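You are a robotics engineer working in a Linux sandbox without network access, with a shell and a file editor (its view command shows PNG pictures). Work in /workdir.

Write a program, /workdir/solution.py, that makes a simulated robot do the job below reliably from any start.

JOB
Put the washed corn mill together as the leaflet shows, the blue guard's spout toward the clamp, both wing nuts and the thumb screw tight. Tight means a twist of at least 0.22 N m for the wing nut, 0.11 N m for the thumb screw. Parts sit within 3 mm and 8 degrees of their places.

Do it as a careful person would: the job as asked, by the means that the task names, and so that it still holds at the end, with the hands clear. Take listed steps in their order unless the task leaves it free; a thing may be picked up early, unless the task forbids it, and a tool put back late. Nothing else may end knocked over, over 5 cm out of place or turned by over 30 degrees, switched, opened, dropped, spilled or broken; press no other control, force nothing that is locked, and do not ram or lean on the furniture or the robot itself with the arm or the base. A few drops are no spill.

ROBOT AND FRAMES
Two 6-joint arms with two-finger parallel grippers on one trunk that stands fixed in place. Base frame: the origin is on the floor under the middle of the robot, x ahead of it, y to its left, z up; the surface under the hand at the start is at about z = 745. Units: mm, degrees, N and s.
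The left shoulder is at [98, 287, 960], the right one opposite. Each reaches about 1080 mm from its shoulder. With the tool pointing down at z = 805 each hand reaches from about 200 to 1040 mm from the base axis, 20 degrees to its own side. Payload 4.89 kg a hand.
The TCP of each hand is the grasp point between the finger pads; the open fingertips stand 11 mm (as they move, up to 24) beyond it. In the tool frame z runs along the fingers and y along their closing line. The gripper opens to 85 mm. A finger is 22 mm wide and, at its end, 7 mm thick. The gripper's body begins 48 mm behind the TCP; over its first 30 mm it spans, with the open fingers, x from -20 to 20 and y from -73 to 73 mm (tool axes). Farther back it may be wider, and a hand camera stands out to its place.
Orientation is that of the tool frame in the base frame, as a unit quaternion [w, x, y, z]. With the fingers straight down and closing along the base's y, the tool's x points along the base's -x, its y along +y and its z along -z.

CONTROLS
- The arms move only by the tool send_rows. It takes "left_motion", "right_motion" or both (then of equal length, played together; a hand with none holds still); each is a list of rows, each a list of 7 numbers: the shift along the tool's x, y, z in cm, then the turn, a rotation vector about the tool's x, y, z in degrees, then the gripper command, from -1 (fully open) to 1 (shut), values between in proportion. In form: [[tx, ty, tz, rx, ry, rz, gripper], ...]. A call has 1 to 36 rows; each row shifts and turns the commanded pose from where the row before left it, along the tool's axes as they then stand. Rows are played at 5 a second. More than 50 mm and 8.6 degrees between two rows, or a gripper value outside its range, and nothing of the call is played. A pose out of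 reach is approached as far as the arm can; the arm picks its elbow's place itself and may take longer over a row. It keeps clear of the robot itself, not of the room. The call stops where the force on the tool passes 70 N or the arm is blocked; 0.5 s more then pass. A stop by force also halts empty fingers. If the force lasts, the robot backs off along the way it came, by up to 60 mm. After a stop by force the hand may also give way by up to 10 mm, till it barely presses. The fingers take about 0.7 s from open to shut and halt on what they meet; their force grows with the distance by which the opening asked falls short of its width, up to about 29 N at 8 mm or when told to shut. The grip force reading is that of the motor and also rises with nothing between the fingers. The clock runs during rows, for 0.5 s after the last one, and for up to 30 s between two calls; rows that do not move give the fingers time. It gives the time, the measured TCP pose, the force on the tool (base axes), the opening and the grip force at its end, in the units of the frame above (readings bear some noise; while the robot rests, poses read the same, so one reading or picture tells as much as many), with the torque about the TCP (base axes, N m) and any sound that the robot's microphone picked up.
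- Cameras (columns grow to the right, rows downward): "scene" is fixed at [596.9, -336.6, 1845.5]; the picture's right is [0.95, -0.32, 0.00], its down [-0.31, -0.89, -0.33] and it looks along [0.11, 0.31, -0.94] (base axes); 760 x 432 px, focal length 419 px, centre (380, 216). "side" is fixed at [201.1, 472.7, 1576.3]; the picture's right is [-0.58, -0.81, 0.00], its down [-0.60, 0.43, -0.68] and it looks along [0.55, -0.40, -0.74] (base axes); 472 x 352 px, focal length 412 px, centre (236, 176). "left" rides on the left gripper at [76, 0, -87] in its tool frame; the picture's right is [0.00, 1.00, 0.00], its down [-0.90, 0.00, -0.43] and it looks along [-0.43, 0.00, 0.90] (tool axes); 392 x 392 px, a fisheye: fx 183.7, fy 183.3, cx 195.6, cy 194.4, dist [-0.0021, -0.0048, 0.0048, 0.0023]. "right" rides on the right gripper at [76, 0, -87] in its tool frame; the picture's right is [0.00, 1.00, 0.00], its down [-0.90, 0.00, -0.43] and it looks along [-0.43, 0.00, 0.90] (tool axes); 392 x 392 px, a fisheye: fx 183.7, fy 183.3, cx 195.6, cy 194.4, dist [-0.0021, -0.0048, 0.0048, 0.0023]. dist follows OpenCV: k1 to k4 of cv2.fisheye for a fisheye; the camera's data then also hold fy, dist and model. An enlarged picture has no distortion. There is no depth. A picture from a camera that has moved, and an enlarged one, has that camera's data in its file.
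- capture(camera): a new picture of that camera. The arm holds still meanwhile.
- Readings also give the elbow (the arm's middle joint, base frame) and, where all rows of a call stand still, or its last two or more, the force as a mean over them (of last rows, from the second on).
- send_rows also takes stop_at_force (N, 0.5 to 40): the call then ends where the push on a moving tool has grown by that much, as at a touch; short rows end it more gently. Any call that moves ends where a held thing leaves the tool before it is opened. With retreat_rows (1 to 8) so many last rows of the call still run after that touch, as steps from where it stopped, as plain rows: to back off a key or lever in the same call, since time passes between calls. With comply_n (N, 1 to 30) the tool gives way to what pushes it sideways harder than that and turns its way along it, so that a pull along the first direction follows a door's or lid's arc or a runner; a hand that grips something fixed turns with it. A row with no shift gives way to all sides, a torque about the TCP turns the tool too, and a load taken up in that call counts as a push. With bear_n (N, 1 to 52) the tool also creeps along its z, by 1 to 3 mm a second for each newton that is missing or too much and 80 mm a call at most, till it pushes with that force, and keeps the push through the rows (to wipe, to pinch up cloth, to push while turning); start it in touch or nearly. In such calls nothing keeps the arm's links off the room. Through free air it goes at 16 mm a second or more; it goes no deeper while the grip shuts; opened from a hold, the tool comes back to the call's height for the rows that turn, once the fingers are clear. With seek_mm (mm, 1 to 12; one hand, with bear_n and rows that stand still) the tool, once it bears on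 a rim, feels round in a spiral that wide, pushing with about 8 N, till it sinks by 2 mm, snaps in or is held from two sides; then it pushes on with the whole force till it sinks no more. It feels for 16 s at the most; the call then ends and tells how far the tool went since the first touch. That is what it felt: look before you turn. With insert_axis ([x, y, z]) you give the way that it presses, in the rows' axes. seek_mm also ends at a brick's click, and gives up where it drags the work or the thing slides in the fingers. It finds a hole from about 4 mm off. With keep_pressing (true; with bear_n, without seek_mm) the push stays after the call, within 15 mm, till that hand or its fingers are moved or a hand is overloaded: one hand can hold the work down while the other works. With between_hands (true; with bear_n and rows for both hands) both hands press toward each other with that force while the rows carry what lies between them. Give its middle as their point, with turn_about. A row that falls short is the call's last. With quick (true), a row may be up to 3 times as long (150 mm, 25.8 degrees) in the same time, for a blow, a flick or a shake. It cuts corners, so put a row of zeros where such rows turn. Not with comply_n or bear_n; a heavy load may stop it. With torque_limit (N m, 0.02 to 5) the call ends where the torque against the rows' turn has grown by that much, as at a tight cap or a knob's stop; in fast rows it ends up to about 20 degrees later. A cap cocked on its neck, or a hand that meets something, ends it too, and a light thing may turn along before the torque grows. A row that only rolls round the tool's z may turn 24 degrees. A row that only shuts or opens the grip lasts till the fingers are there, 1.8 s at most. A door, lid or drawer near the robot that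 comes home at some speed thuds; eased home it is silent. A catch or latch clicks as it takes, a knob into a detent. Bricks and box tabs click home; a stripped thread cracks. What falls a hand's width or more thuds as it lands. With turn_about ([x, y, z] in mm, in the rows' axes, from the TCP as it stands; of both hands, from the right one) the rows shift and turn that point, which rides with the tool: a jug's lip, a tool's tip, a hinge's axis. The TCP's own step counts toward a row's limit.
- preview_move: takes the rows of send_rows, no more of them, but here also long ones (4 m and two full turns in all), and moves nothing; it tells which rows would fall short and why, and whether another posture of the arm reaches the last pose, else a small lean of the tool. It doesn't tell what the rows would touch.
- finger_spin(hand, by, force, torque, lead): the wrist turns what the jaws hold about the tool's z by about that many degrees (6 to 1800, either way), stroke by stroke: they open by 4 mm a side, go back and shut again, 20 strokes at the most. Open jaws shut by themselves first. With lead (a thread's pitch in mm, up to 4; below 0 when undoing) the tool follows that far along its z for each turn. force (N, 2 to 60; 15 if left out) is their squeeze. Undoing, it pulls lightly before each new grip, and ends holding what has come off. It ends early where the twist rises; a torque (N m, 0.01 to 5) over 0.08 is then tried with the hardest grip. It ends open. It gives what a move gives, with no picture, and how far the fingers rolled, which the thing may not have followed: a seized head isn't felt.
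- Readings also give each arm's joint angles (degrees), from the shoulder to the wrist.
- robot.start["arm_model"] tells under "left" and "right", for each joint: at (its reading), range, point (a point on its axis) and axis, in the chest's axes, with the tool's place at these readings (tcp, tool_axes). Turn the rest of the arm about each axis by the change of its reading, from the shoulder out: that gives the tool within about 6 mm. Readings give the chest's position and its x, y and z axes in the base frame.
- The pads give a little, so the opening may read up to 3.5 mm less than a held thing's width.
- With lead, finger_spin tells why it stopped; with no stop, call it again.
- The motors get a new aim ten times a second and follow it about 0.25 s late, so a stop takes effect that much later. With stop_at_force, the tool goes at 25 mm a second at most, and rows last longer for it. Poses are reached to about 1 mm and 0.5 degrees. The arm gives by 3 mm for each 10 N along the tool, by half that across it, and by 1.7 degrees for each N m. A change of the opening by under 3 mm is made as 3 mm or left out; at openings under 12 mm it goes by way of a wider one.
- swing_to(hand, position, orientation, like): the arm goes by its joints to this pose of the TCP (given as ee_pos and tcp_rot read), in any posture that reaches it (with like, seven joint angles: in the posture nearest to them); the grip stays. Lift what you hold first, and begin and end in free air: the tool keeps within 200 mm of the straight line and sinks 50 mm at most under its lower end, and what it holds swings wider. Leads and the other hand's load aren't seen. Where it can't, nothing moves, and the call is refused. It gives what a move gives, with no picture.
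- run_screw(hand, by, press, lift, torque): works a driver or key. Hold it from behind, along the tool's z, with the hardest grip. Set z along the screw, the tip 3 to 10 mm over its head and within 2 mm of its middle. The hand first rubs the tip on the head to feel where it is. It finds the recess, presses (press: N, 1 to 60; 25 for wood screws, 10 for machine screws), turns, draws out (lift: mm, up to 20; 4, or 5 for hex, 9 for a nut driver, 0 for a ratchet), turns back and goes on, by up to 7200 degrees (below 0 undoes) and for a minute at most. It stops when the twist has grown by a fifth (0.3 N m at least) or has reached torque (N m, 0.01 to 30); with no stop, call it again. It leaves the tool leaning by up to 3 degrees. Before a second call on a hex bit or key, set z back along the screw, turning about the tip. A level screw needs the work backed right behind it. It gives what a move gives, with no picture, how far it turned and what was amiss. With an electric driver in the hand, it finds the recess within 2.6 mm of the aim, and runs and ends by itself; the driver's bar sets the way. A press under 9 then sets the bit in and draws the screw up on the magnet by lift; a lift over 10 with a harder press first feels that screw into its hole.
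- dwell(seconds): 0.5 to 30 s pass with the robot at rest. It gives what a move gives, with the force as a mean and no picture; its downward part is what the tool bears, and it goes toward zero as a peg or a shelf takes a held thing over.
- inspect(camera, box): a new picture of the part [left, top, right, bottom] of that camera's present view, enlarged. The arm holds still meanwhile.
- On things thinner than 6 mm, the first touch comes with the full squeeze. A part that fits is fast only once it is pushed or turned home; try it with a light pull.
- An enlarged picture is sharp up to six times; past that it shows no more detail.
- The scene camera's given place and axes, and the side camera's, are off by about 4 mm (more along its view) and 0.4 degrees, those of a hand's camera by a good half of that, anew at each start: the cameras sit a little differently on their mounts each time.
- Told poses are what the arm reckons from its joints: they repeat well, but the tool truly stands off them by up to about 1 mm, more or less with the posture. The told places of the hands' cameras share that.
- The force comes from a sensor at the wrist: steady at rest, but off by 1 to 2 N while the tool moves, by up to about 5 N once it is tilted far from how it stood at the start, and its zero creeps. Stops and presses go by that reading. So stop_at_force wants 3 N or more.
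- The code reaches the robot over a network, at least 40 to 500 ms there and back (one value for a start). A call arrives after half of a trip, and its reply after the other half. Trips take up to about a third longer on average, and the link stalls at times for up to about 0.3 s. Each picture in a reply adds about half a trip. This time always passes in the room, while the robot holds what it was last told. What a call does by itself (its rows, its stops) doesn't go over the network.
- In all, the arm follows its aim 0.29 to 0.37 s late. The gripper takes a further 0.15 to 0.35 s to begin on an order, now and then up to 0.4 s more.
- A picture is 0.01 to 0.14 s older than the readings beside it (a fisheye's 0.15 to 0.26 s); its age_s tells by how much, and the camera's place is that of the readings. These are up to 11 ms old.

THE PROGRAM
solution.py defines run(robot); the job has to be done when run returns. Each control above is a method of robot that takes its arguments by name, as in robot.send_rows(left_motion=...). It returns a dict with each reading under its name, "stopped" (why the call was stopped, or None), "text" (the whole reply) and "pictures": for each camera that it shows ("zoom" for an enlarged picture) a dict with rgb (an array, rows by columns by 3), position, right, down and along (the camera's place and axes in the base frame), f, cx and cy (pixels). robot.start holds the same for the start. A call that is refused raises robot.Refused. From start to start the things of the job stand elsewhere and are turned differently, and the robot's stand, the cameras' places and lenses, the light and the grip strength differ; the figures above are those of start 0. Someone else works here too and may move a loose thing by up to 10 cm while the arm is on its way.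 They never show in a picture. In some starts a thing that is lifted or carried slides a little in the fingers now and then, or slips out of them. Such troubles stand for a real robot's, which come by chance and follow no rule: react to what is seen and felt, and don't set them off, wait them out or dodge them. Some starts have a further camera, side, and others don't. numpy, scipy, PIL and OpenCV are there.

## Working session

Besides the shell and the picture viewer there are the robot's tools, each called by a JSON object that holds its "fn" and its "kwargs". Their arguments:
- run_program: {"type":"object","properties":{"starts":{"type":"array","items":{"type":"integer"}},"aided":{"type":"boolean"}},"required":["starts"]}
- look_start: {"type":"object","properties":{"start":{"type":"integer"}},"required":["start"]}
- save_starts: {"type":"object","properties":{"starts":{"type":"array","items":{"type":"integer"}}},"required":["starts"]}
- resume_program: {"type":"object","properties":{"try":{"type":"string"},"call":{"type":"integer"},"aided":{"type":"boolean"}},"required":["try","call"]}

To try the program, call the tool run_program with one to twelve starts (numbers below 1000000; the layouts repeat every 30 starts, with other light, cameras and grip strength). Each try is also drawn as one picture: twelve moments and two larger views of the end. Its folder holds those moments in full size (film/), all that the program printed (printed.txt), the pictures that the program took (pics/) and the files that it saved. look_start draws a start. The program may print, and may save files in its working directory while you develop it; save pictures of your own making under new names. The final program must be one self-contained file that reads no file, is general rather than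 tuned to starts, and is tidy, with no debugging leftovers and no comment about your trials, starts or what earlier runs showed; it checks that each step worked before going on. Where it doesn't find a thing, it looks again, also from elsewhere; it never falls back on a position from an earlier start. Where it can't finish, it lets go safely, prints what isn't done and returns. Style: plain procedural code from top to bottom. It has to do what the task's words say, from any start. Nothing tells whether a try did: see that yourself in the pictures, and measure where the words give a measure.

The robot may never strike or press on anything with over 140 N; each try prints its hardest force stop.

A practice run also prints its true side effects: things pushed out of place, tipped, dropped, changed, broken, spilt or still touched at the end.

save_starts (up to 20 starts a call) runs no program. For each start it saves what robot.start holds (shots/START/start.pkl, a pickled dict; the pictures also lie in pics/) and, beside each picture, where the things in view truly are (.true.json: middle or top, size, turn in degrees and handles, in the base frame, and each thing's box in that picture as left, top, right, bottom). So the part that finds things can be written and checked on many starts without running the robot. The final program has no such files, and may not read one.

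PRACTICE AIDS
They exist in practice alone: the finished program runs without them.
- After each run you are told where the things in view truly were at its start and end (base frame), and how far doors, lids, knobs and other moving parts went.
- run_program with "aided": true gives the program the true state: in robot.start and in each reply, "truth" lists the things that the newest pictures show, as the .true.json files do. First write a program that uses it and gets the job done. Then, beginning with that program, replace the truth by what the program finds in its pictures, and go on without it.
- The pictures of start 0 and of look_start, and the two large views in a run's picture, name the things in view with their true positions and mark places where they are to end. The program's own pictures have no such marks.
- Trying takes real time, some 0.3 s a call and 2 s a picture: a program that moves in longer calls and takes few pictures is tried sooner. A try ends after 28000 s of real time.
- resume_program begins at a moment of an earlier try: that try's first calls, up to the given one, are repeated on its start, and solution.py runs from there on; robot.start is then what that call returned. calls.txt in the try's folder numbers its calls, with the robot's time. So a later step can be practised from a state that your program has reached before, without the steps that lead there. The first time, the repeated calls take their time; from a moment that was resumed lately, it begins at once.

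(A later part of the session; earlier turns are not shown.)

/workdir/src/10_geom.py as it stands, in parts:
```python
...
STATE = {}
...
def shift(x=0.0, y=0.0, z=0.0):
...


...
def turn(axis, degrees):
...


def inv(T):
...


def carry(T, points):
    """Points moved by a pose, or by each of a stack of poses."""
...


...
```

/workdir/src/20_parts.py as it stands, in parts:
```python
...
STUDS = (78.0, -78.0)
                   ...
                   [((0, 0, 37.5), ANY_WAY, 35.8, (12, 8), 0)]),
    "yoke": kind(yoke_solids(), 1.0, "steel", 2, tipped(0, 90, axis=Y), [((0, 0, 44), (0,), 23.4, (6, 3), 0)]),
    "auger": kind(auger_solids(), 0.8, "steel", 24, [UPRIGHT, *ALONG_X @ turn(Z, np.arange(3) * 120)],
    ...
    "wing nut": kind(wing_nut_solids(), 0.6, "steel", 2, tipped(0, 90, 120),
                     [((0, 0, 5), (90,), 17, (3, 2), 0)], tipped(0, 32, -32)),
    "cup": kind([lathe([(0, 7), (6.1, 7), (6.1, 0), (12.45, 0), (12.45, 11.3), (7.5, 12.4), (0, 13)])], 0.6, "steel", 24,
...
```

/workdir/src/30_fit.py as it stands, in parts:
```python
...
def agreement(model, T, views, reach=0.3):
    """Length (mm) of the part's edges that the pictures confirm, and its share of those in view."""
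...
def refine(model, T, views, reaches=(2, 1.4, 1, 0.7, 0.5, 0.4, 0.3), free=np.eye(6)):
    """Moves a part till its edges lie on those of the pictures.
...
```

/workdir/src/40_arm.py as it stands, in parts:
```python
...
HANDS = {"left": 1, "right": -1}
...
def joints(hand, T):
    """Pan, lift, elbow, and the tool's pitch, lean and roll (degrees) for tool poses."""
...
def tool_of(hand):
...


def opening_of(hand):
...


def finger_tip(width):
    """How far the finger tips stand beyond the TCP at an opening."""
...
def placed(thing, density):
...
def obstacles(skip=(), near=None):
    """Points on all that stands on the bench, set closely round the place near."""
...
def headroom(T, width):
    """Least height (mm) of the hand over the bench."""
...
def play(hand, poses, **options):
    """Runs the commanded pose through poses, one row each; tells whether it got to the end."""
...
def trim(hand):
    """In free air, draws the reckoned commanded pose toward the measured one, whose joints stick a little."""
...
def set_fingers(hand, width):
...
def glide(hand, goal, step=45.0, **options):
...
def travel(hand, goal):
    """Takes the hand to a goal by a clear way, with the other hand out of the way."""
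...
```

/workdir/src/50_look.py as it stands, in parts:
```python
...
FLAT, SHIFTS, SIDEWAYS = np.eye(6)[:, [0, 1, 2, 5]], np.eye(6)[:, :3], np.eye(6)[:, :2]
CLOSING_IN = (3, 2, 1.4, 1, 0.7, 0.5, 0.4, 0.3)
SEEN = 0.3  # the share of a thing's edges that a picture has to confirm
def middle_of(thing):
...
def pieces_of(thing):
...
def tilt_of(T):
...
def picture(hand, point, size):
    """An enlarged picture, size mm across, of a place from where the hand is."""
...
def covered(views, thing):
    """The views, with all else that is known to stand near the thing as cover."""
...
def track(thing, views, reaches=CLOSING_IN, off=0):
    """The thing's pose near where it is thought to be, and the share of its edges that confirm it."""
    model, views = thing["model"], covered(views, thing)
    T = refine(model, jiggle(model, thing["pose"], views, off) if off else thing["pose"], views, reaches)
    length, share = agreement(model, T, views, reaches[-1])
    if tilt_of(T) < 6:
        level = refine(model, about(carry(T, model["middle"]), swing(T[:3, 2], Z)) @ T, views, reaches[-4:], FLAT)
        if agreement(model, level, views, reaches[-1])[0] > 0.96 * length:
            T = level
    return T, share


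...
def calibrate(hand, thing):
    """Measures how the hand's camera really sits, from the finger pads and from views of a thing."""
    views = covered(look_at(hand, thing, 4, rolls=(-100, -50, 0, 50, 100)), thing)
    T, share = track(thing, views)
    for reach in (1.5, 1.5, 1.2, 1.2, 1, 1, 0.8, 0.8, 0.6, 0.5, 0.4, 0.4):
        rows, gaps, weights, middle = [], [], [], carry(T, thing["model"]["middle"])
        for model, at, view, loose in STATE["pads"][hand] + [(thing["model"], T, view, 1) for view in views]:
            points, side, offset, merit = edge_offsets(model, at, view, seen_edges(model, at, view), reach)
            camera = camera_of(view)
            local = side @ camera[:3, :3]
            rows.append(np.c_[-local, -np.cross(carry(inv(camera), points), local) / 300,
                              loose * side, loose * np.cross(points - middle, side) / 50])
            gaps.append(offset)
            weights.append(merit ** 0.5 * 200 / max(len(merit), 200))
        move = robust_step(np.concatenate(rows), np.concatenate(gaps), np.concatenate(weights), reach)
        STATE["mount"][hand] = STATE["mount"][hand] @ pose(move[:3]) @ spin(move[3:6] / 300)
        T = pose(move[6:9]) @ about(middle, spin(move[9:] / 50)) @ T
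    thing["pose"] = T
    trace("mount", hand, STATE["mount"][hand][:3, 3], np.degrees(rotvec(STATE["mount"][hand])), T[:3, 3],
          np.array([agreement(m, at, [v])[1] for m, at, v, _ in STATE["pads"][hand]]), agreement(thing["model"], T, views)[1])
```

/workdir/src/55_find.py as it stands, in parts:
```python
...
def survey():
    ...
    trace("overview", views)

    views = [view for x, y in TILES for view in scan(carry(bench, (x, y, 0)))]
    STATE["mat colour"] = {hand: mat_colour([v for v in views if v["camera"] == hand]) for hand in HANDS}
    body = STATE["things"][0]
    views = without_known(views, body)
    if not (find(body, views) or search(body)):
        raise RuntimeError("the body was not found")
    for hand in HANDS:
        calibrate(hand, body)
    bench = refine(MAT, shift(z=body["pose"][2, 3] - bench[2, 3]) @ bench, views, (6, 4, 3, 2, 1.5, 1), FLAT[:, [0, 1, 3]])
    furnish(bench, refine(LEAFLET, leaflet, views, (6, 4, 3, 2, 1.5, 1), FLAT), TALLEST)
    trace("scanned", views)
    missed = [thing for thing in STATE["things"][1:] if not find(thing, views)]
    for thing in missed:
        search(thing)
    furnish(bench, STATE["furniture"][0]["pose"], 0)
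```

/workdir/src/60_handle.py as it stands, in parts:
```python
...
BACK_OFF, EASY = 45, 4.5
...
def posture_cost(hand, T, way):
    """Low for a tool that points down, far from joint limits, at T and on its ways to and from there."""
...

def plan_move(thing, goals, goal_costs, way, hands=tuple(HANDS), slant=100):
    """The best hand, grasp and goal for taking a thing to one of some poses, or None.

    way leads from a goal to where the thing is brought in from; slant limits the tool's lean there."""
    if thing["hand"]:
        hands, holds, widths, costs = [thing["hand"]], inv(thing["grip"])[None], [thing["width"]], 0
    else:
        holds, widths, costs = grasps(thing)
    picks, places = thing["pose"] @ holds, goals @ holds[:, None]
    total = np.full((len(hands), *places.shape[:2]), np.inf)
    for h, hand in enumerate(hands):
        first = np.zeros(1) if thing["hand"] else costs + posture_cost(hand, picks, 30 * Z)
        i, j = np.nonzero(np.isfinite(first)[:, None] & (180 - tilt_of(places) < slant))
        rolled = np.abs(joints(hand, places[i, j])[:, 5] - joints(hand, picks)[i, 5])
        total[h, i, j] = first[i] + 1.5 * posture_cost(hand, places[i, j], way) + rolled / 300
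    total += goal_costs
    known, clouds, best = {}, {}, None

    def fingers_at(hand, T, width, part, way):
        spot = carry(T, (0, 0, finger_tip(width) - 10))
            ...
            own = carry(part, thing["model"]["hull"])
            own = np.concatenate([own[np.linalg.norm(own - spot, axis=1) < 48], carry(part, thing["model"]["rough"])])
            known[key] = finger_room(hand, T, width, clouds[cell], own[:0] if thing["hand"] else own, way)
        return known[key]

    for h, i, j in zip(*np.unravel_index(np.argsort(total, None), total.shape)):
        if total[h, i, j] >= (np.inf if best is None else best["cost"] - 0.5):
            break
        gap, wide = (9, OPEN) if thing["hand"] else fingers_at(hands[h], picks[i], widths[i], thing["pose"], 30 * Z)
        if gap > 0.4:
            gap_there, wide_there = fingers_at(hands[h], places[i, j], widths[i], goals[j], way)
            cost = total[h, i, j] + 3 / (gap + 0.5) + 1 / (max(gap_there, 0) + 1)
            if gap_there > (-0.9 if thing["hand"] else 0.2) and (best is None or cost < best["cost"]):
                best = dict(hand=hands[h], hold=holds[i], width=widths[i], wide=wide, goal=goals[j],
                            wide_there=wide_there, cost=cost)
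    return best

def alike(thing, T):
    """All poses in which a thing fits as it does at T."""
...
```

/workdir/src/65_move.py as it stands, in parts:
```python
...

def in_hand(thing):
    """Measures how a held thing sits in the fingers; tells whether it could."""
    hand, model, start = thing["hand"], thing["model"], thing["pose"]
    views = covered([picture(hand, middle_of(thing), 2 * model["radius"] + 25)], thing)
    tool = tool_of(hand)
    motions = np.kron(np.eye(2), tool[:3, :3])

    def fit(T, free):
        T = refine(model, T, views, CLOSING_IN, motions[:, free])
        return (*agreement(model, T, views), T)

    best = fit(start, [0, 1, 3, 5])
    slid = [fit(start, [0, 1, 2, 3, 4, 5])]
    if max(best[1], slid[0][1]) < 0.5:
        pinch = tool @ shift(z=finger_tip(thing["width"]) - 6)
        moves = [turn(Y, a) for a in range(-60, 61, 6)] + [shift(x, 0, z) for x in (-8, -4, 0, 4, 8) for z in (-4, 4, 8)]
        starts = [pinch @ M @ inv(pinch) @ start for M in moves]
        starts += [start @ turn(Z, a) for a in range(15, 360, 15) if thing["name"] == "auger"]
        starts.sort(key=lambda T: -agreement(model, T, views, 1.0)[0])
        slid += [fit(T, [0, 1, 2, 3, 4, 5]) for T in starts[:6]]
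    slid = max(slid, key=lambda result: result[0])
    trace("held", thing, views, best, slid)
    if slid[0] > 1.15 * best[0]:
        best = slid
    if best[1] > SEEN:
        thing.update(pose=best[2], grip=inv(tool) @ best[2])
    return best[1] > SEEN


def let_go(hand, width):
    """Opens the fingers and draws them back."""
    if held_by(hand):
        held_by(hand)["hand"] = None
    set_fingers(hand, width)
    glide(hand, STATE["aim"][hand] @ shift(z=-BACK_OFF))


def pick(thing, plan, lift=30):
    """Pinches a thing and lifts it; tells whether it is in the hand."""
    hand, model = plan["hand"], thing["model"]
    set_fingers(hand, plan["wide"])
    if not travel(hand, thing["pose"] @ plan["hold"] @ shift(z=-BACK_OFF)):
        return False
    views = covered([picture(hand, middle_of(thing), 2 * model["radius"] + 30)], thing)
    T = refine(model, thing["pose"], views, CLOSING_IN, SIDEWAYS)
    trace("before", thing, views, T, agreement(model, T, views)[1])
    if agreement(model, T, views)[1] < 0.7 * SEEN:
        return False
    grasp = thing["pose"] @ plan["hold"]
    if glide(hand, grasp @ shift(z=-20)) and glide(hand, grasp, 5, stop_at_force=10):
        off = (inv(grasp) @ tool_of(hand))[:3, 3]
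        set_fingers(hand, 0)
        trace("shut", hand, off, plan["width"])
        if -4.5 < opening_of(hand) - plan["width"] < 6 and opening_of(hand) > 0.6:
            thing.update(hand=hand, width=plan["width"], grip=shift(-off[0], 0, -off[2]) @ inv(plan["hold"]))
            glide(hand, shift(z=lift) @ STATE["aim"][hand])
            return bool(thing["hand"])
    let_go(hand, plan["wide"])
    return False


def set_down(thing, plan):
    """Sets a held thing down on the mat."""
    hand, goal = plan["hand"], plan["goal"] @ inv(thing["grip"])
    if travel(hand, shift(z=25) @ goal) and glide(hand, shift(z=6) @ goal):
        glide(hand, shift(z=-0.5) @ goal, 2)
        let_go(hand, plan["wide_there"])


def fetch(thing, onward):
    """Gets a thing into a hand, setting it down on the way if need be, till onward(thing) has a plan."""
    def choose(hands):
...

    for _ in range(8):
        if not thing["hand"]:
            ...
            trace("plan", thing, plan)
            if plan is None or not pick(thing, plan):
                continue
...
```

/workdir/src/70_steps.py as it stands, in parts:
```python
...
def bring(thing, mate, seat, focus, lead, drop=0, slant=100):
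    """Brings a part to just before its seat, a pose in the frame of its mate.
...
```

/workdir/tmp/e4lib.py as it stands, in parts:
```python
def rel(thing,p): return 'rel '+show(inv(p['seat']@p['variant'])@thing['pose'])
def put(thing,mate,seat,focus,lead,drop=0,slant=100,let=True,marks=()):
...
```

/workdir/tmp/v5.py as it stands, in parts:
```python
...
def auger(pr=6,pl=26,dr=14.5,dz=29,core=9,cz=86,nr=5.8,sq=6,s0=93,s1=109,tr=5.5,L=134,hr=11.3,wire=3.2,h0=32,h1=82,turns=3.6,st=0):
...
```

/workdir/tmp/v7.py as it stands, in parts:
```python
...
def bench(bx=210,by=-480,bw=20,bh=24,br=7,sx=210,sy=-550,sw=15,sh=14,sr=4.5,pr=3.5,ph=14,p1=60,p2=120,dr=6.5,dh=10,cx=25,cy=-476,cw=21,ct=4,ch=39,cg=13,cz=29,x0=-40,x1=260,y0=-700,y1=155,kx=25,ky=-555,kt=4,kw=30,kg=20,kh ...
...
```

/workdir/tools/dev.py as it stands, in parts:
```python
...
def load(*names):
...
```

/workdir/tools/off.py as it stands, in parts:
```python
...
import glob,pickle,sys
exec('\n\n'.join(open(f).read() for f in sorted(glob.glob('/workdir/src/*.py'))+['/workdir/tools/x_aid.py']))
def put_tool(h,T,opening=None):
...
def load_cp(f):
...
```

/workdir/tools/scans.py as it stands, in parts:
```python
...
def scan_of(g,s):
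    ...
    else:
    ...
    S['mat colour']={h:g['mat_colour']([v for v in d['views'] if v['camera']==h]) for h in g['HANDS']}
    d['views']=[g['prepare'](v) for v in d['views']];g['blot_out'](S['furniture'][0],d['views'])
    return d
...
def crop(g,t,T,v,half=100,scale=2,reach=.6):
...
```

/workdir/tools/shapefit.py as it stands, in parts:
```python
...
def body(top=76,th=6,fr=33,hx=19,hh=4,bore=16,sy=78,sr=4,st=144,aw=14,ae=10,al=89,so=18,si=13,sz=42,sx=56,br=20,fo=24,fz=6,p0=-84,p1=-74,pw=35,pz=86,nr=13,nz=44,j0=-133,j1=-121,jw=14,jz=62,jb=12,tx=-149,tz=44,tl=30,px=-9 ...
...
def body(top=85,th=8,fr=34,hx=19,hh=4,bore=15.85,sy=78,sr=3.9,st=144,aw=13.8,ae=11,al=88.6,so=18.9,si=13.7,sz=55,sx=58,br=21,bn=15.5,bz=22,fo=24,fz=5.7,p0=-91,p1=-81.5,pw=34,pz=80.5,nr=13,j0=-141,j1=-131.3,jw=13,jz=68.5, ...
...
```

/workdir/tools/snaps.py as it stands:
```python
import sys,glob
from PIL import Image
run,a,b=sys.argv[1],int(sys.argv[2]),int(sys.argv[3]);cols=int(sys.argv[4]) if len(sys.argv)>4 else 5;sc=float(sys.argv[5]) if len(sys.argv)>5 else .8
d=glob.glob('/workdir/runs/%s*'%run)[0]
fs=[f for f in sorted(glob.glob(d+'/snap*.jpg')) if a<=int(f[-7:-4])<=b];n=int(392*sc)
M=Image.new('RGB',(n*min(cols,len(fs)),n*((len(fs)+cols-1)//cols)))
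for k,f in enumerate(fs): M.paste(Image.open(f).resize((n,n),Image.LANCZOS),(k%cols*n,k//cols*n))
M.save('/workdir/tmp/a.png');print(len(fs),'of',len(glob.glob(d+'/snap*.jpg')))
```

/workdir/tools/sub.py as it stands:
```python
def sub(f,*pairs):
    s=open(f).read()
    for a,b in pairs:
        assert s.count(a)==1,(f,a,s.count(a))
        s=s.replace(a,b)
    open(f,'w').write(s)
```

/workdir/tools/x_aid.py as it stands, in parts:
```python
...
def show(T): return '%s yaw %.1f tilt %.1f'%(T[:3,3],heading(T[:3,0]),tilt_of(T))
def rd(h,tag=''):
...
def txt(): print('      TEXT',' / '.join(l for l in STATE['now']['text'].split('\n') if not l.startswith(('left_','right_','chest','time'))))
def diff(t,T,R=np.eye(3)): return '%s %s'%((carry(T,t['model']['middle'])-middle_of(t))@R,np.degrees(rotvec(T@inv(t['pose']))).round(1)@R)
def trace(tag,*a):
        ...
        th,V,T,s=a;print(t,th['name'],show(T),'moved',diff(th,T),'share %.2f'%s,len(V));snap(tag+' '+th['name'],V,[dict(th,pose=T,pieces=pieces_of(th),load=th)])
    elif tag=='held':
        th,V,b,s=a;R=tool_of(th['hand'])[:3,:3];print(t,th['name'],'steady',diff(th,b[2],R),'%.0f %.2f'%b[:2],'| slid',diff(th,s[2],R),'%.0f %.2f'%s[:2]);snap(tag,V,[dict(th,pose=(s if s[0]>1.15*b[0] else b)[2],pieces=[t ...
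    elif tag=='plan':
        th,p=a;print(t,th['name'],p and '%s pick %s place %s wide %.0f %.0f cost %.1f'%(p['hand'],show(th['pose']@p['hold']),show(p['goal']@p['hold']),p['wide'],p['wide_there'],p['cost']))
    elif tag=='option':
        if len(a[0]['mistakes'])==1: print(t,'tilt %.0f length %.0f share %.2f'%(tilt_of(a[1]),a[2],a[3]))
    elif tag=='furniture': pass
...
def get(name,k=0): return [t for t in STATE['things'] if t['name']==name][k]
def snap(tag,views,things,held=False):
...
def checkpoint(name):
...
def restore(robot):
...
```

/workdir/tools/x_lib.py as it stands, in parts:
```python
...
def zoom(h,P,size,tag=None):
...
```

View /workdir/tmp/a.png

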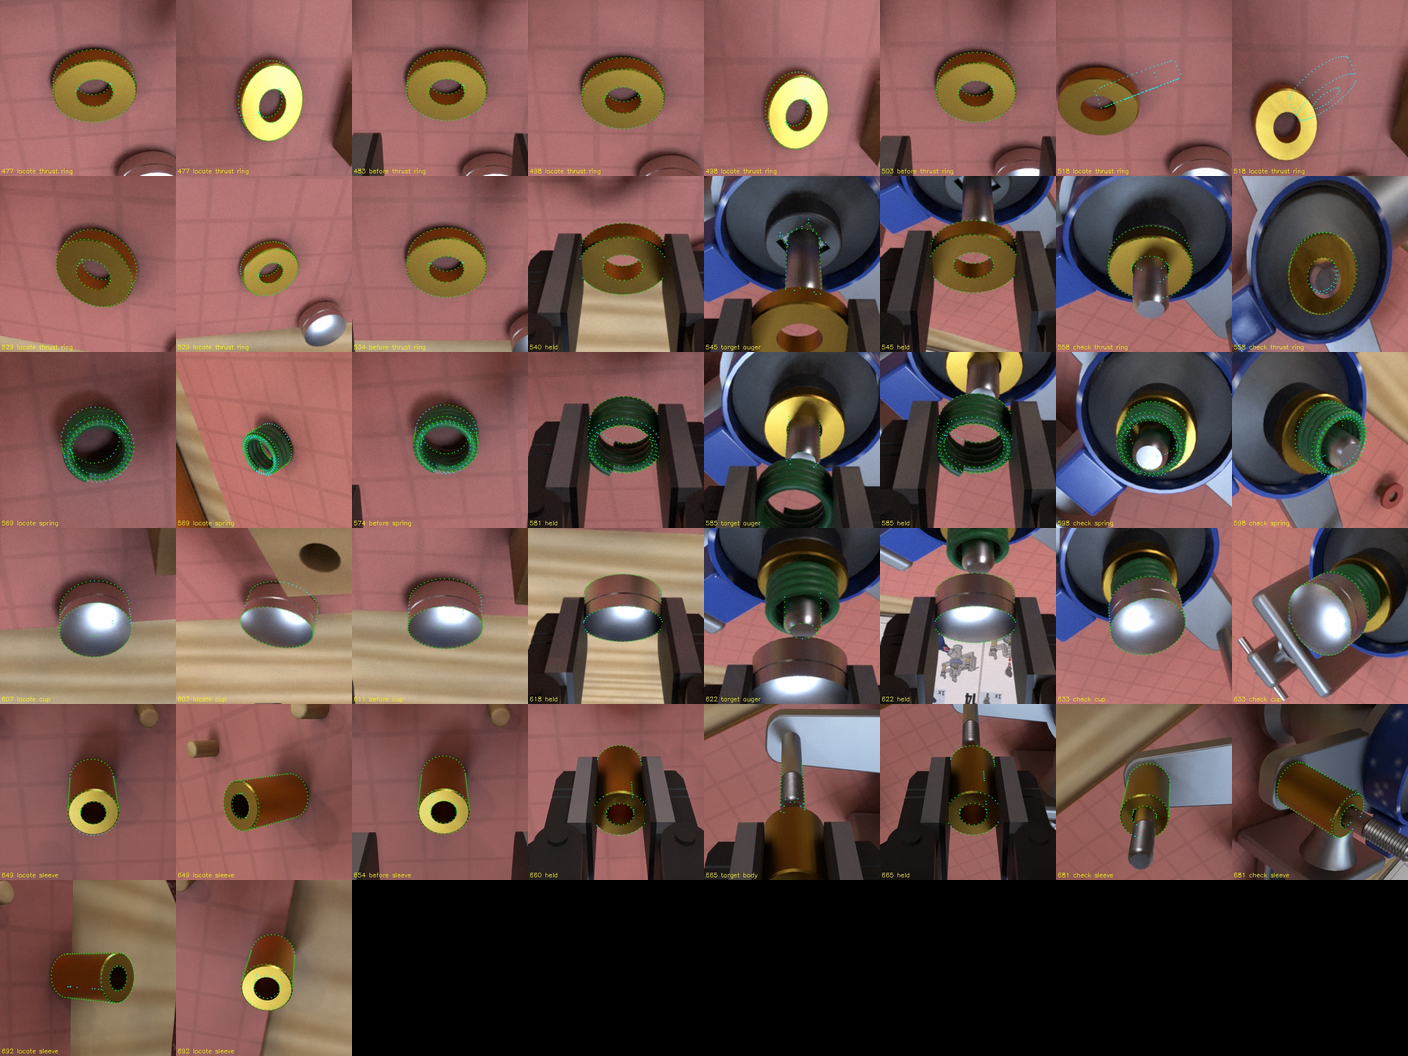

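```bash
cd /workdir
PYTHONPATH=tools python3 - <<'E'
from sub import sub
s=open('src/65_move.py').read()
a=s.index('def in_hand(thing):');b=s.index('def let_go(')
s=s[:a]+'''def in_hand(thing):
    """Measures how a held thing sits in the fingers; tells whether it could.

    One picture shows depth poorly. So the first, taken before the lift, only centres the thing,
    and the later ones show by how much it has slid since."""
    hand, model = thing["hand"], thing["model"]
    views = covered([picture(hand, middle_of(thing), 2 * model["radius"] + 25)], thing)
    tool = tool_of(hand)

    def fit(T):
        T = refine(model, T, views, CLOSING_IN)
        return (*agreement(model, T, views), T)

    if thing["shown"] is None:
        T = refine(model, thing["pose"], views, CLOSING_IN, np.kron(np.eye(2), tool[:3, :3])[:, [0, 1, 3, 5]])
        _, thing["share"], shown = fit(T)
        trace("held", thing, views, T, shown, thing["share"])
        thing.update(pose=T, grip=inv(tool) @ T, shown=inv(tool) @ shown)
        return thing["share"] > SEEN
    before = tool @ thing["shown"]
    fits = [fit(before)]
    if fits[0][1] < max(0.75 * thing["share"], SEEN):
        pinch = tool @ shift(z=finger_tip(thing["width"]) - 6)
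        moves = [turn(Y, a) for a in range(-90, 91, 6)] + [shift(x, 0, z) for x in range(-9, 10, 3) for z in (-4, 0, 4, 8)]
        starts = [pinch @ M @ inv(pinch) @ before for M in moves]
        starts += [before @ turn(Z, a) for a in range(15, 360, 15) if thing["name"] == "auger"]
        starts.sort(key=lambda T: -agreement(model, T, views, 1.0)[0])
        fits += [fit(T) for T in starts[:6]]
    _, share, T = max(fits, key=lambda result: result[0])
    marks = model["middle"] + model["radius"] * np.array([Z, -Z, X * (thing["fold"] < 24)])
    slid = np.linalg.norm(carry(T, marks) - carry(before, marks), axis=1).max() > 1.5
    trace("slid", thing, views, before, T, share, slid)
    if slid and share > SEEN:
        T = T @ inv(before) @ thing["pose"]
        thing.update(pose=T, shown=inv(tool) @ T @ inv(thing["grip"]) @ thing["shown"], grip=inv(tool) @ T)
    return share > SEEN


'''+s[b:]
a=s.index('def pick(');b=s.index('def set_down(')
s=s[:a]+'''def pick(thing, plan, lift):
    """Pinches a thing and lifts it; tells whether it is in the hand."""
    hand, model = plan["hand"], thing["model"]
    set_fingers(hand, plan["wide"])
    if not travel(hand, thing["pose"] @ plan["hold"] @ shift(z=-BACK_OFF)):
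        return False
    views = covered([picture(hand, middle_of(thing), 2 * model["radius"] + 30)], thing)
    T = refine(model, thing["pose"], views, CLOSING_IN, SIDEWAYS)
    trace("before", thing, views, T, agreement(model, T, views)[1])
    if agreement(model, T, views)[1] < 0.8 * SEEN:
        return False
    thing["pose"], grasp = T, T @ plan["hold"]
    spare = headroom(grasp, plan["width"])
    low = shift(z=-spare - 0.3) @ grasp if spare < 2.5 else grasp  # the tips brush the mat beside a flat thing
    if glide(hand, low @ shift(z=-20)) and glide(hand, low, 5, stop_at_force=12):
        set_fingers(hand, 0)
        off = (inv(grasp) @ tool_of(hand))[:3, 3]
        trace("shut", hand, off, plan["width"])
        if -4.5 < opening_of(hand) - plan["width"] < 6 and opening_of(hand) > 0.6:
            grip = shift(-off[0], 0, -off[2]) @ inv(plan["hold"])
            thing.update(hand=hand, width=plan["width"], grip=grip, pose=tool_of(hand) @ grip, shown=None)
            if in_hand(thing):
                glide(hand, shift(z=lift) @ STATE["aim"][hand], 20)
                return bool(thing["hand"])
    let_go(hand, plan["wide"])
    return False


'''+s[b:]
s=s.replace('not pick(thing, plan):','not pick(thing, plan, lift_for(thing)):')
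open('src/65_move.py','w').write(s)
sub('src/60_handle.py',
('''def plan_move(''','''def lift_for(thing):
    """How far a thing has to be lifted to come off whatever it sits on or in."""
    own, points = placed(thing, "rough"), obstacles(pieces_of(thing))
    near = points[KDTree(own[:, :2]).query(points[:, :2], distance_upper_bound=8)[0] < 8, 2]
    caught = np.any((near > own[:, 2].min()) & (near < own[:, 2].max()))
    return max(30, caught * (near.max(initial=0) - own[:, 2].min() + 15))


def plan_move('''),
('''    picks, places = thing["pose"] @ holds, goals @ holds[:, None]
''','''    picks, places, lift = thing["pose"] @ holds, goals @ holds[:, None], lift_for(thing) * Z
'''),
('posture_cost(hand, picks, 30 * Z)','posture_cost(hand, picks, lift)'),
('thing["pose"], 30 * Z)','thing["pose"], lift)'))
sub('src/50_look.py',('if tilt_of(T) < 6:','if tilt_of(T) < 15:'),('> 0.96 * length','> 0.86 * length'))
sub('src/20_parts.py',('''[((0, 0, 44), (0,), 23.4, (6, 3), 0)]),''','''
                 [((0, 0, 44), (0,), 23.4, (6, 3), 0), ((0, 0, 26), (90,), 62, (4, 0), 2)]),'''),
('''[((0, 0, 5), (90,), 17, (3, 2), 0)], tipped''','''[((0, 0, 5), (90,), 17, (3, 2), 0), ((0, 0, 5), (72, 108), 17, (3, 2), 1),
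                      ((0, 0, 15), (0,), 39.6, (6, 2), 2)], tipped'''))
sub('src/55_find.py',('''    for hand in HANDS:
        calibrate(hand, body)
''','''    level = np.mean([calibrate(hand, body) for hand in HANDS])
    body["pose"][2, 3] = level
'''),('shift(z=body["pose"][2, 3] - bench[2, 3])','shift(z=level - bench[2, 3])'))
s=open('src/50_look.py').read()
s=s.replace('''from the finger pads and from views of a thing."""''','''from the finger pads and views of a thing; gives its height."""''')+'    return T[2, 3]\n'
open('src/50_look.py','w').write(s)
s=open('tools/x_aid.py').read()
a=s.index("    elif tag=='held':");b=s.index("    elif tag=='plan':")
s=s[:a]+'''    elif tag=='held':
        th,V,T,S,sh=a;R=tool_of(th['hand'])[:3,:3];print(t,diff(th,T,R),'shown',diff(dict(th,pose=T),S,R),'%.2f'%sh);snap(tag,V,[dict(th,pose=T,pieces=[th])],True)
    elif tag=='slid':
        th,V,B,T,sh,sl=a;R=tool_of(th['hand'])[:3,:3]
        if sl or sh<SEEN or STATE.get('loud'): print(t,diff(dict(th,pose=B),T,R),'%.2f'%sh,sl);snap(tag,V,[dict(th,pose=T,pieces=[th])],True)
'''+s[b:]
open('tools/x_aid.py','w').write(s)
sub('tools/scans.py',("d['views']=[g['prepare'](v) for v in d['views']];g['blot_out'](S['furniture'][0],d['views'])","d['views']=g['without_known'](d['views'],None)"))
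E
sed -i 's/axis=Y), $/axis=Y),/' src/20_parts.py
cat > tmp/e5.py <<'E'
def roll(h,deg,**o):
    n=int(np.ceil(abs(deg)/23));return play(h,[STATE['aim'][h]@turn(Z,deg*(k+1)/n) for k in range(n)],**o)
def run(robot):
    restore(robot);STATE['loud']=True
    a=get('auger');b=get('body')
    put(get('yoke'),b,shift(z=115),((0,0,130),90),30)
    checkpoint('washers')
    for k,y in enumerate(STUDS): put(get('washer',k),b,shift(0,y,124.5),((0,y,134),18),20,6)
    checkpoint('nuts')
    n=get('wing nut');y=78
    p=bring(n,b,shift(0,y,140),((0,y,136),15),6,0,8);h=p['hand'];at=p['tool_at']
    glide(h,at(10));trim(h);print(joints(h,tool_of(h)),STATE['now'][h+'_joint angles'])
    checkpoint('nut1')
    glide(h,at(-4),1,stop_at_force=4);rd(h,rel(n,p));txt()
E
./py tools/build.py tools/x_aid.py tmp/e4lib.py tmp/e5.py runs/021_start9/cp_yoke.pkl; ./py -c "
import pickle;print(pickle.load(open('shots/0/start.pkl','rb'))['arm_model']['left']['range'])"
cat > tmp/d1.py <<'E'
exec(open('/workdir/tools/off.py').read())
import time
load_cp('runs/021_start9/cp_yoke.pkl')
b=get('body');t=get('yoke');t0=time.time()
p=plan_move(t,alike(t,b['pose']@shift(z=115)),0,42*Z);print(p and (p['hand'],show(t['pose']@p['hold']),show(p['goal']@p['hold']),inv(p['hold'])[:3,3],p['cost'],p['width']),time.time()-t0)
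print([(t['name'],round(lift_for(t))) for t in STATE['things']])
E
./py tmp/d1.py
```

```text
resume at call 388
[[-170.0, 170.0], [-95.0, 112.0], [0.0, 0.0], [2.0, 164.0], [-66.0, 273.0], [-170.0, 170.0], [-175.0, 175.0]]
('left', '[1041.24  377.26  792.21] yaw 166.6 tilt 150.0', '[795.28  -9.43 907.55] yaw 150.9 tilt 150.0', array([13.  ,  0.  , 36.56]), np.float64(5.407241826336153), np.float64(62.0)) 0.06224775314331055
[('body', 160), ('hopper', 52), ('yoke', 30), ('auger', 159), ('guard', 33), ('hub burr', 66), ('ring burr', 70), ('thumb screw', 30), ('wing nut', 30), ('wing nut', 30), ('cup', 30), ('thrust ring', 30), ('sleeve', 75), ('sleeve', 75), ('spring', 41), ('washer', 30), ('washer', 30)]
```

{"fn": "resume_program", "kwargs": {"try": "021_start9", "call": 388, "aided": true}}

```text
start 9: the program crashed; ended at 1105 s after 174 calls; force stops 0; side effects: none; picture: runs/022_start9/film.png
truly, at the start (base frame, mm): mill body middle [836.0, -21.0, 826.0], turned -1.0 degrees; auger middle [827.0, -159.0, 769.0], turned 107.0 degrees; ring burr middle [902.0, 385.0, 758.0], turned -49.0 degrees; hub burr middle [884.0, 271.0, 763.0], turned -89.0 degrees; meal guard middle [896.0, 177.0, 765.0], turned -179.0 degrees; thrust ring middle [1017.0, -357.0, 757.0], turned 140.0 degrees; mill spring middle [963.0, -390.0, 761.0], turned -28.0 degrees; thrust cup middle [1067.0, -337.0, 760.0], turned 158.0 degrees; mill yoke middle [1048.0, 377.0, 779.0], turned -13.0 degrees; spacer sleeve middle [828.0, 398.0, 769.0], turned -30.0 degrees; fibre washer middle [804.0, 240.0, 766.0], turned -89.0 degrees; spacer sleeve middle [831.0, 340.0, 769.0], turned 156.0 degrees; fibre washer middle [805.0, 180.0, 766.0], turned -89.0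 degrees; mill hopper middle [837.0, -269.0, 796.0], turned 91.0 degrees; wing nut middle [961.0, 348.0, 764.0], turned -89.0 degrees; wing nut middle [940.0, 244.0, 764.0], turned 76.0 degrees
truly, at the end (base frame, mm): mill body middle [843.0, -36.0, 826.0], turned 151.0 degrees; auger middle [801.0, -13.0, 824.0], turned 151.0 degrees; hub burr middle [801.0, -13.0, 857.0], turned -116.0 degrees; meal guard middle [810.0, -19.0, 850.0], turned 151.0 degrees; thrust ring middle [802.0, -13.0, 870.0], turned 153.0 degrees; mill spring middle [801.0, -14.0, 880.0], turned -2.0 degrees; thrust cup middle [801.0, -13.0, 893.0], turned 169.0 degrees; mill yoke middle [692.0, -21.0, 755.0], turned 9.0 degrees; spacer sleeve middle [840.0, 56.0, 854.0], turned -68.0 degrees; fibre washer middle [804.0, 240.0, 766.0], turned -89.0 degrees; spacer sleeve middle [763.0, -81.0, 854.0], turned 100.0 degrees; fibre washer middle [805.0, 180.0, 766.0], turned -89.0 degrees; mill hopper middle [837.0, -269.0, 796.0], turned 91.0 degrees; wing nut middle [961.0, 348.0, 764.0], turned -89.0 degrees; wing nut middle [940.0, 244.0, 764.0], turned 76.0 degrees; thumb screw middle [842.0, -390.0, 762.0], turned -14.0 degrees
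ured one
 775.9 locate  yoke [791.26  -5.75 756.96] yaw 146.6 tilt 12.0 moved [-5.64  5.43  2.33] [ 3.7 11.4 -4.1] share 0.08 2
 781.1 merit   yoke [690.19 -22.3  752.75] yaw -48.8 tilt 89.4 score 0.47 share 0.47 aloft -20.9
 781.1 merit   yoke [690.15 -22.35 752.74] yaw -50.2 tilt 89.5 score 0.46 share 0.47 aloft -21.0
 781.1 merit   yoke [690.26 -22.26 752.78] yaw -46.6 tilt 89.2 score 0.46 share 0.47 aloft -20.8
 787.7 merit   yoke [690.89 -22.4  753.29] yaw -40.6 tilt 88.4 score 0.53 share 0.52 aloft -21.2
 787.7 merit   yoke [690.86 -22.42 753.22] yaw -44.5 tilt 88.9 score 0.52 share 0.51 aloft -21.2
 787.7 merit   yoke [673.85 -30.89 772.73] yaw 36.7 tilt 7.7 score 0.18 share 0.20 aloft -18.1
 942.2 merit   yoke [1141.08 -253.48  789.62] yaw 104.2 tilt 21.2 score 0.07 share 0.06 aloft -19.8
 948.6 merit   yoke [691.67 -21.15 754.86] yaw 9.1 tilt 78.9 score 0.55 share 0.60 aloft -22.8
 948.6 merit   yoke [690.76 -21.77 754.11] yaw -14.7 tilt 85.4 score 0.49 share 0.48 aloft -21.0
 948.6 merit   yoke [690.07 -22.07 753.86] yaw -60.0 tilt 90.4 score 0.43 share 0.47 aloft -18.1
 955.0 merit   yoke [690.67 -21.84 753.72] yaw -42.8 tilt 88.8 score 0.51 share 0.51 aloft -19.9
 955.0 merit   yoke [690.69 -21.85 753.69] yaw -42.7 tilt 88.8 score 0.51 share 0.52 aloft -20.0
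 955.0 merit   yoke [718.14 -69.04 759.08] yaw -3.0 tilt 97.3 score 0.18 share 0.20 aloft -12.1
 955.0 merit   yoke [672.35 -30.78 761.92] yaw 36.3 tilt 0.0 score 0.18 share 0.17 aloft -17.2
1104.2 merit   yoke [1138.76 -262.52  781.29] yaw 114.4 tilt 22.6 score 0.09 share 0.08 aloft -30.4
Traceback (most recent call last):
  File "solution.py", line 1639, in run
    put(get('yoke'),b,shift(z=115),((0,0,130),90),30)
    ~~~^^^^^^^^^^^^^^^^^^^^^^^^^^^^^^^^^^^^^^^^^^^^^^
  File "solution.py", line 1615, in put
    p=bring(thing,mate,seat,focus,lead,drop,slant)
  File "solution.py", line 1485, in bring
    plan = fetch(thing, onward)
  File "solution.py", line 1389, in fetch
    locate(thing, hand, None if plan is None else thing["pose"] @ plan["hold"])
    ~~~~~~^^^^^^^^^^^^^^^^^^^^^^^^^^^^^^^^^^^^^^^^^^^^^^^^^^^^^^^^^^^^^^^^^^^^^
  File "solution.py", line 1295, in locate
    raise RuntimeError(f"the {thing['name']} could not be found")
RuntimeError: the yoke could not be found
```

```bash
cd /workdir && head -14 runs/022_start9/printed.txt | cut -c1-190;  ./py tools/snaps.py 022_start9 1 12 4 0.8
```

```text
===== yoke 723.7
 731.7 locate  yoke [1047.98  375.95  753.9 ] yaw 166.6 tilt 0.0 moved [-0.09  0.32 -0.15] [0.  0.  0.1] share 0.67 2
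 731.7 plan    yoke left pick [1041.15  377.58  792.06] yaw 166.6 tilt 150.0 place [795.28  -9.43 907.55] yaw 150.9 tilt 150.0 wide 84 84 cost 5.4
 735.8 before  yoke [1048.26  375.75  753.9 ] yaw 166.6 tilt 0.0 moved [ 0.28 -0.2   0.  ] [0. 0. 0.] share 0.69 1
   741.7 shut off [-0.64  0.38  0.09] want 62.0 [1042.1, 377.6, 792.3] F [-2.2, 0.8, -1.4] M [-0.11, -0.31, -0.06] open 65.5 | 
 741.7 held    [ 0.09  0.36 -0.  ] [-0.27 -0.03  0.16] shown [ 0.17  0.02 -0.27] [ 0.36 -1.31  0.02] 0.59
   call 401 STOPPED stopped in row 2 (left hand): the held thing left the tool; the commanded pose is now the measured one
 743.5 slid    [-14.88  -1.08  11.38] [ 8.04 12.42  5.82] 0.35 True
   call 403 STOPPED stopped in row 17 (left hand): the held thing left the tool; the commanded pose is now the measured one
 775.9 locate  yoke [791.26  -5.75 756.96] yaw 146.6 tilt 12.0 moved [-5.64  5.43  2.33] [ 3.7 11.4 -4.1] share 0.08 2
 781.1 merit   yoke [690.19 -22.3  752.75] yaw -48.8 tilt 89.4 score 0.47 share 0.47 aloft -20.9
 781.1 merit   yoke [690.15 -22.35 752.74] yaw -50.2 tilt 89.5 score 0.46 share 0.47 aloft -21.0
 781.1 merit   yoke [690.26 -22.26 752.78] yaw -46.6 tilt 89.2 score 0.46 share 0.47 aloft -20.8
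 787.7 merit   yoke [690.89 -22.4  753.29] yaw -40.6 tilt 88.4 score 0.53 share 0.52 aloft -21.2
7 of 7
```

View /workdir/tmp/a.png

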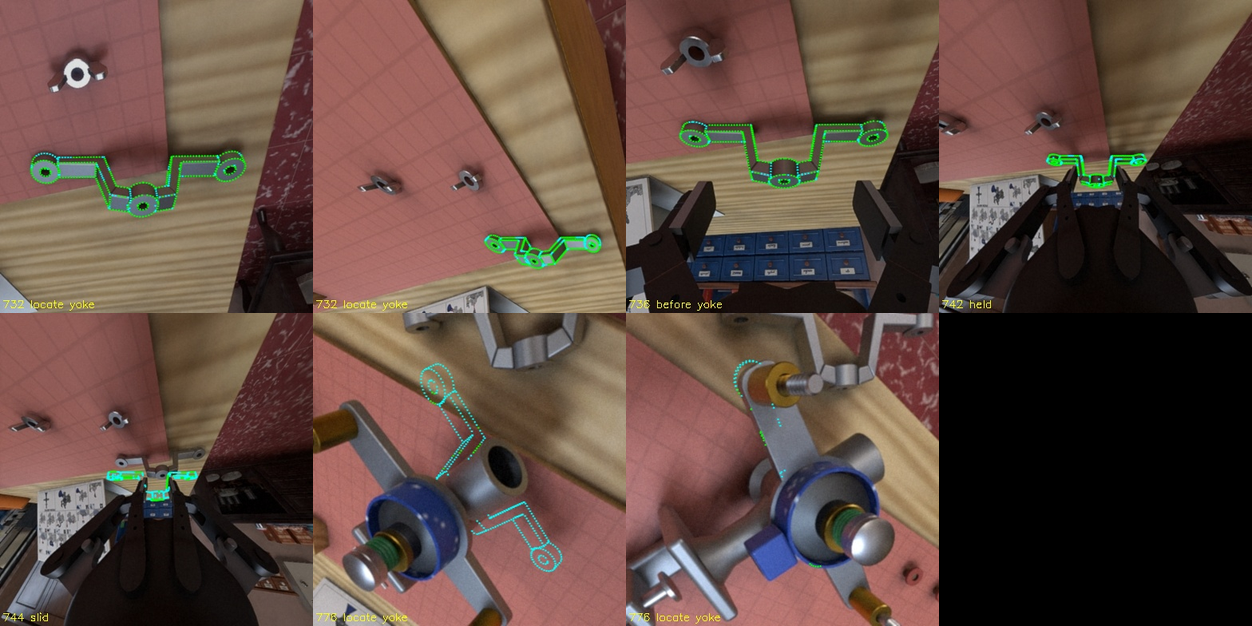

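```bash
cd /workdir && ls runs/022_start9/film; ./py - <<'E'
from PIL import Image
import glob
f=sorted(glob.glob('runs/022_start9/film/*'))[-1];print(f)
im=Image.open('runs/022_start9/film.png');w,h=im.size
im.crop((0,600,640,1000)).resize((1280,800)).save('tmp/a.png')
E
```

```text
00_461s.png
01_514s.png
02_545s.png
03_605s.png
04_642s.png
05_714s.png
06_762s.png
07_846s.png
08_891s.png
09_990s.png
10_1044s.png
11_1105s.png
runs/022_start9/film/11_1105s.png
```

View /workdir/tmp/a.png

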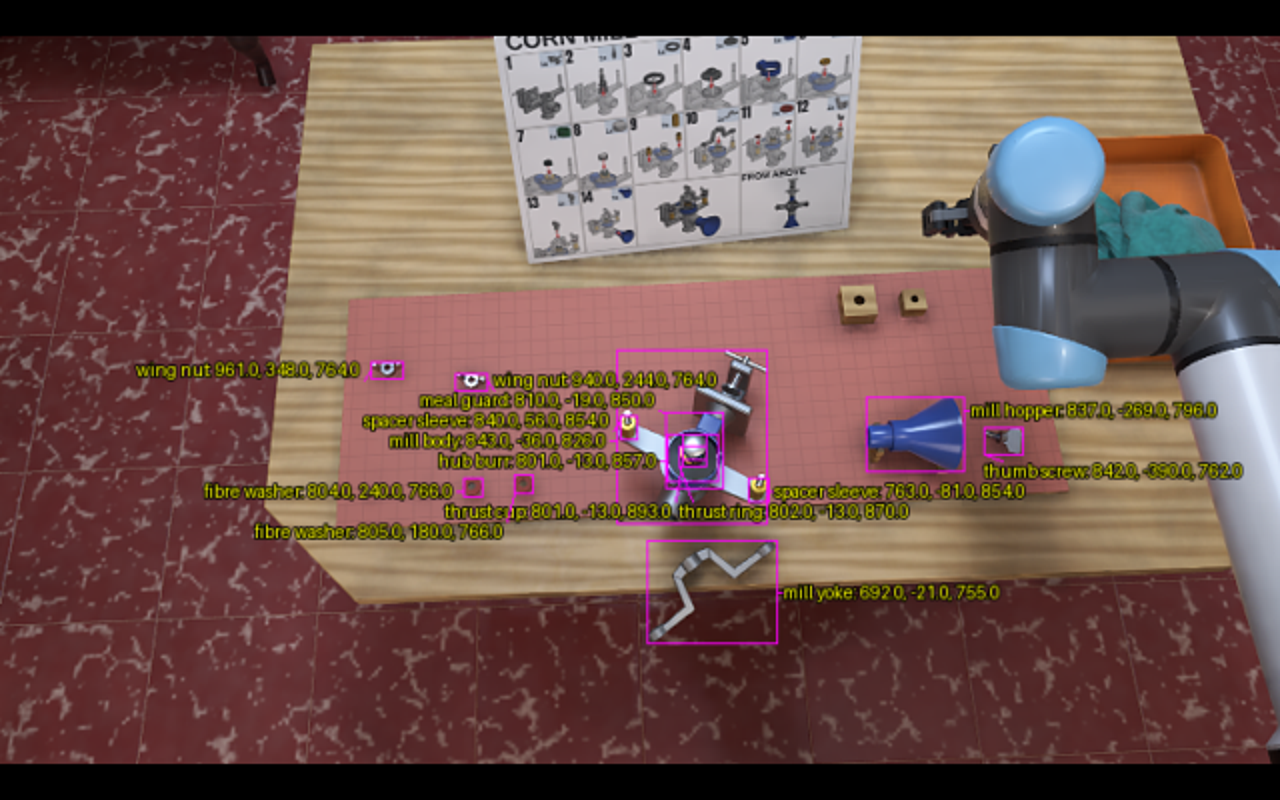

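```bash
cd /workdir && ./py - <<'E'
from PIL import Image
import glob
fs=sorted(glob.glob('runs/022_start9/pics/*zoom.png'))[:6];print(fs)
M=Image.new('RGB',(1400,700))
for k,f in enumerate(fs[3:5]): M.paste(Image.open(f).crop((110,120,290,300)).resize((700,700),Image.LANCZOS),(k*700,0))
M.save('tmp/a.png')
E
```

```text
['runs/022_start9/pics/439_zoom.png', 'runs/022_start9/pics/441_zoom.png', 'runs/022_start9/pics/444_zoom.png', 'runs/022_start9/pics/448_zoom.png', 'runs/022_start9/pics/450_zoom.png', 'runs/022_start9/pics/456_zoom.png']
```

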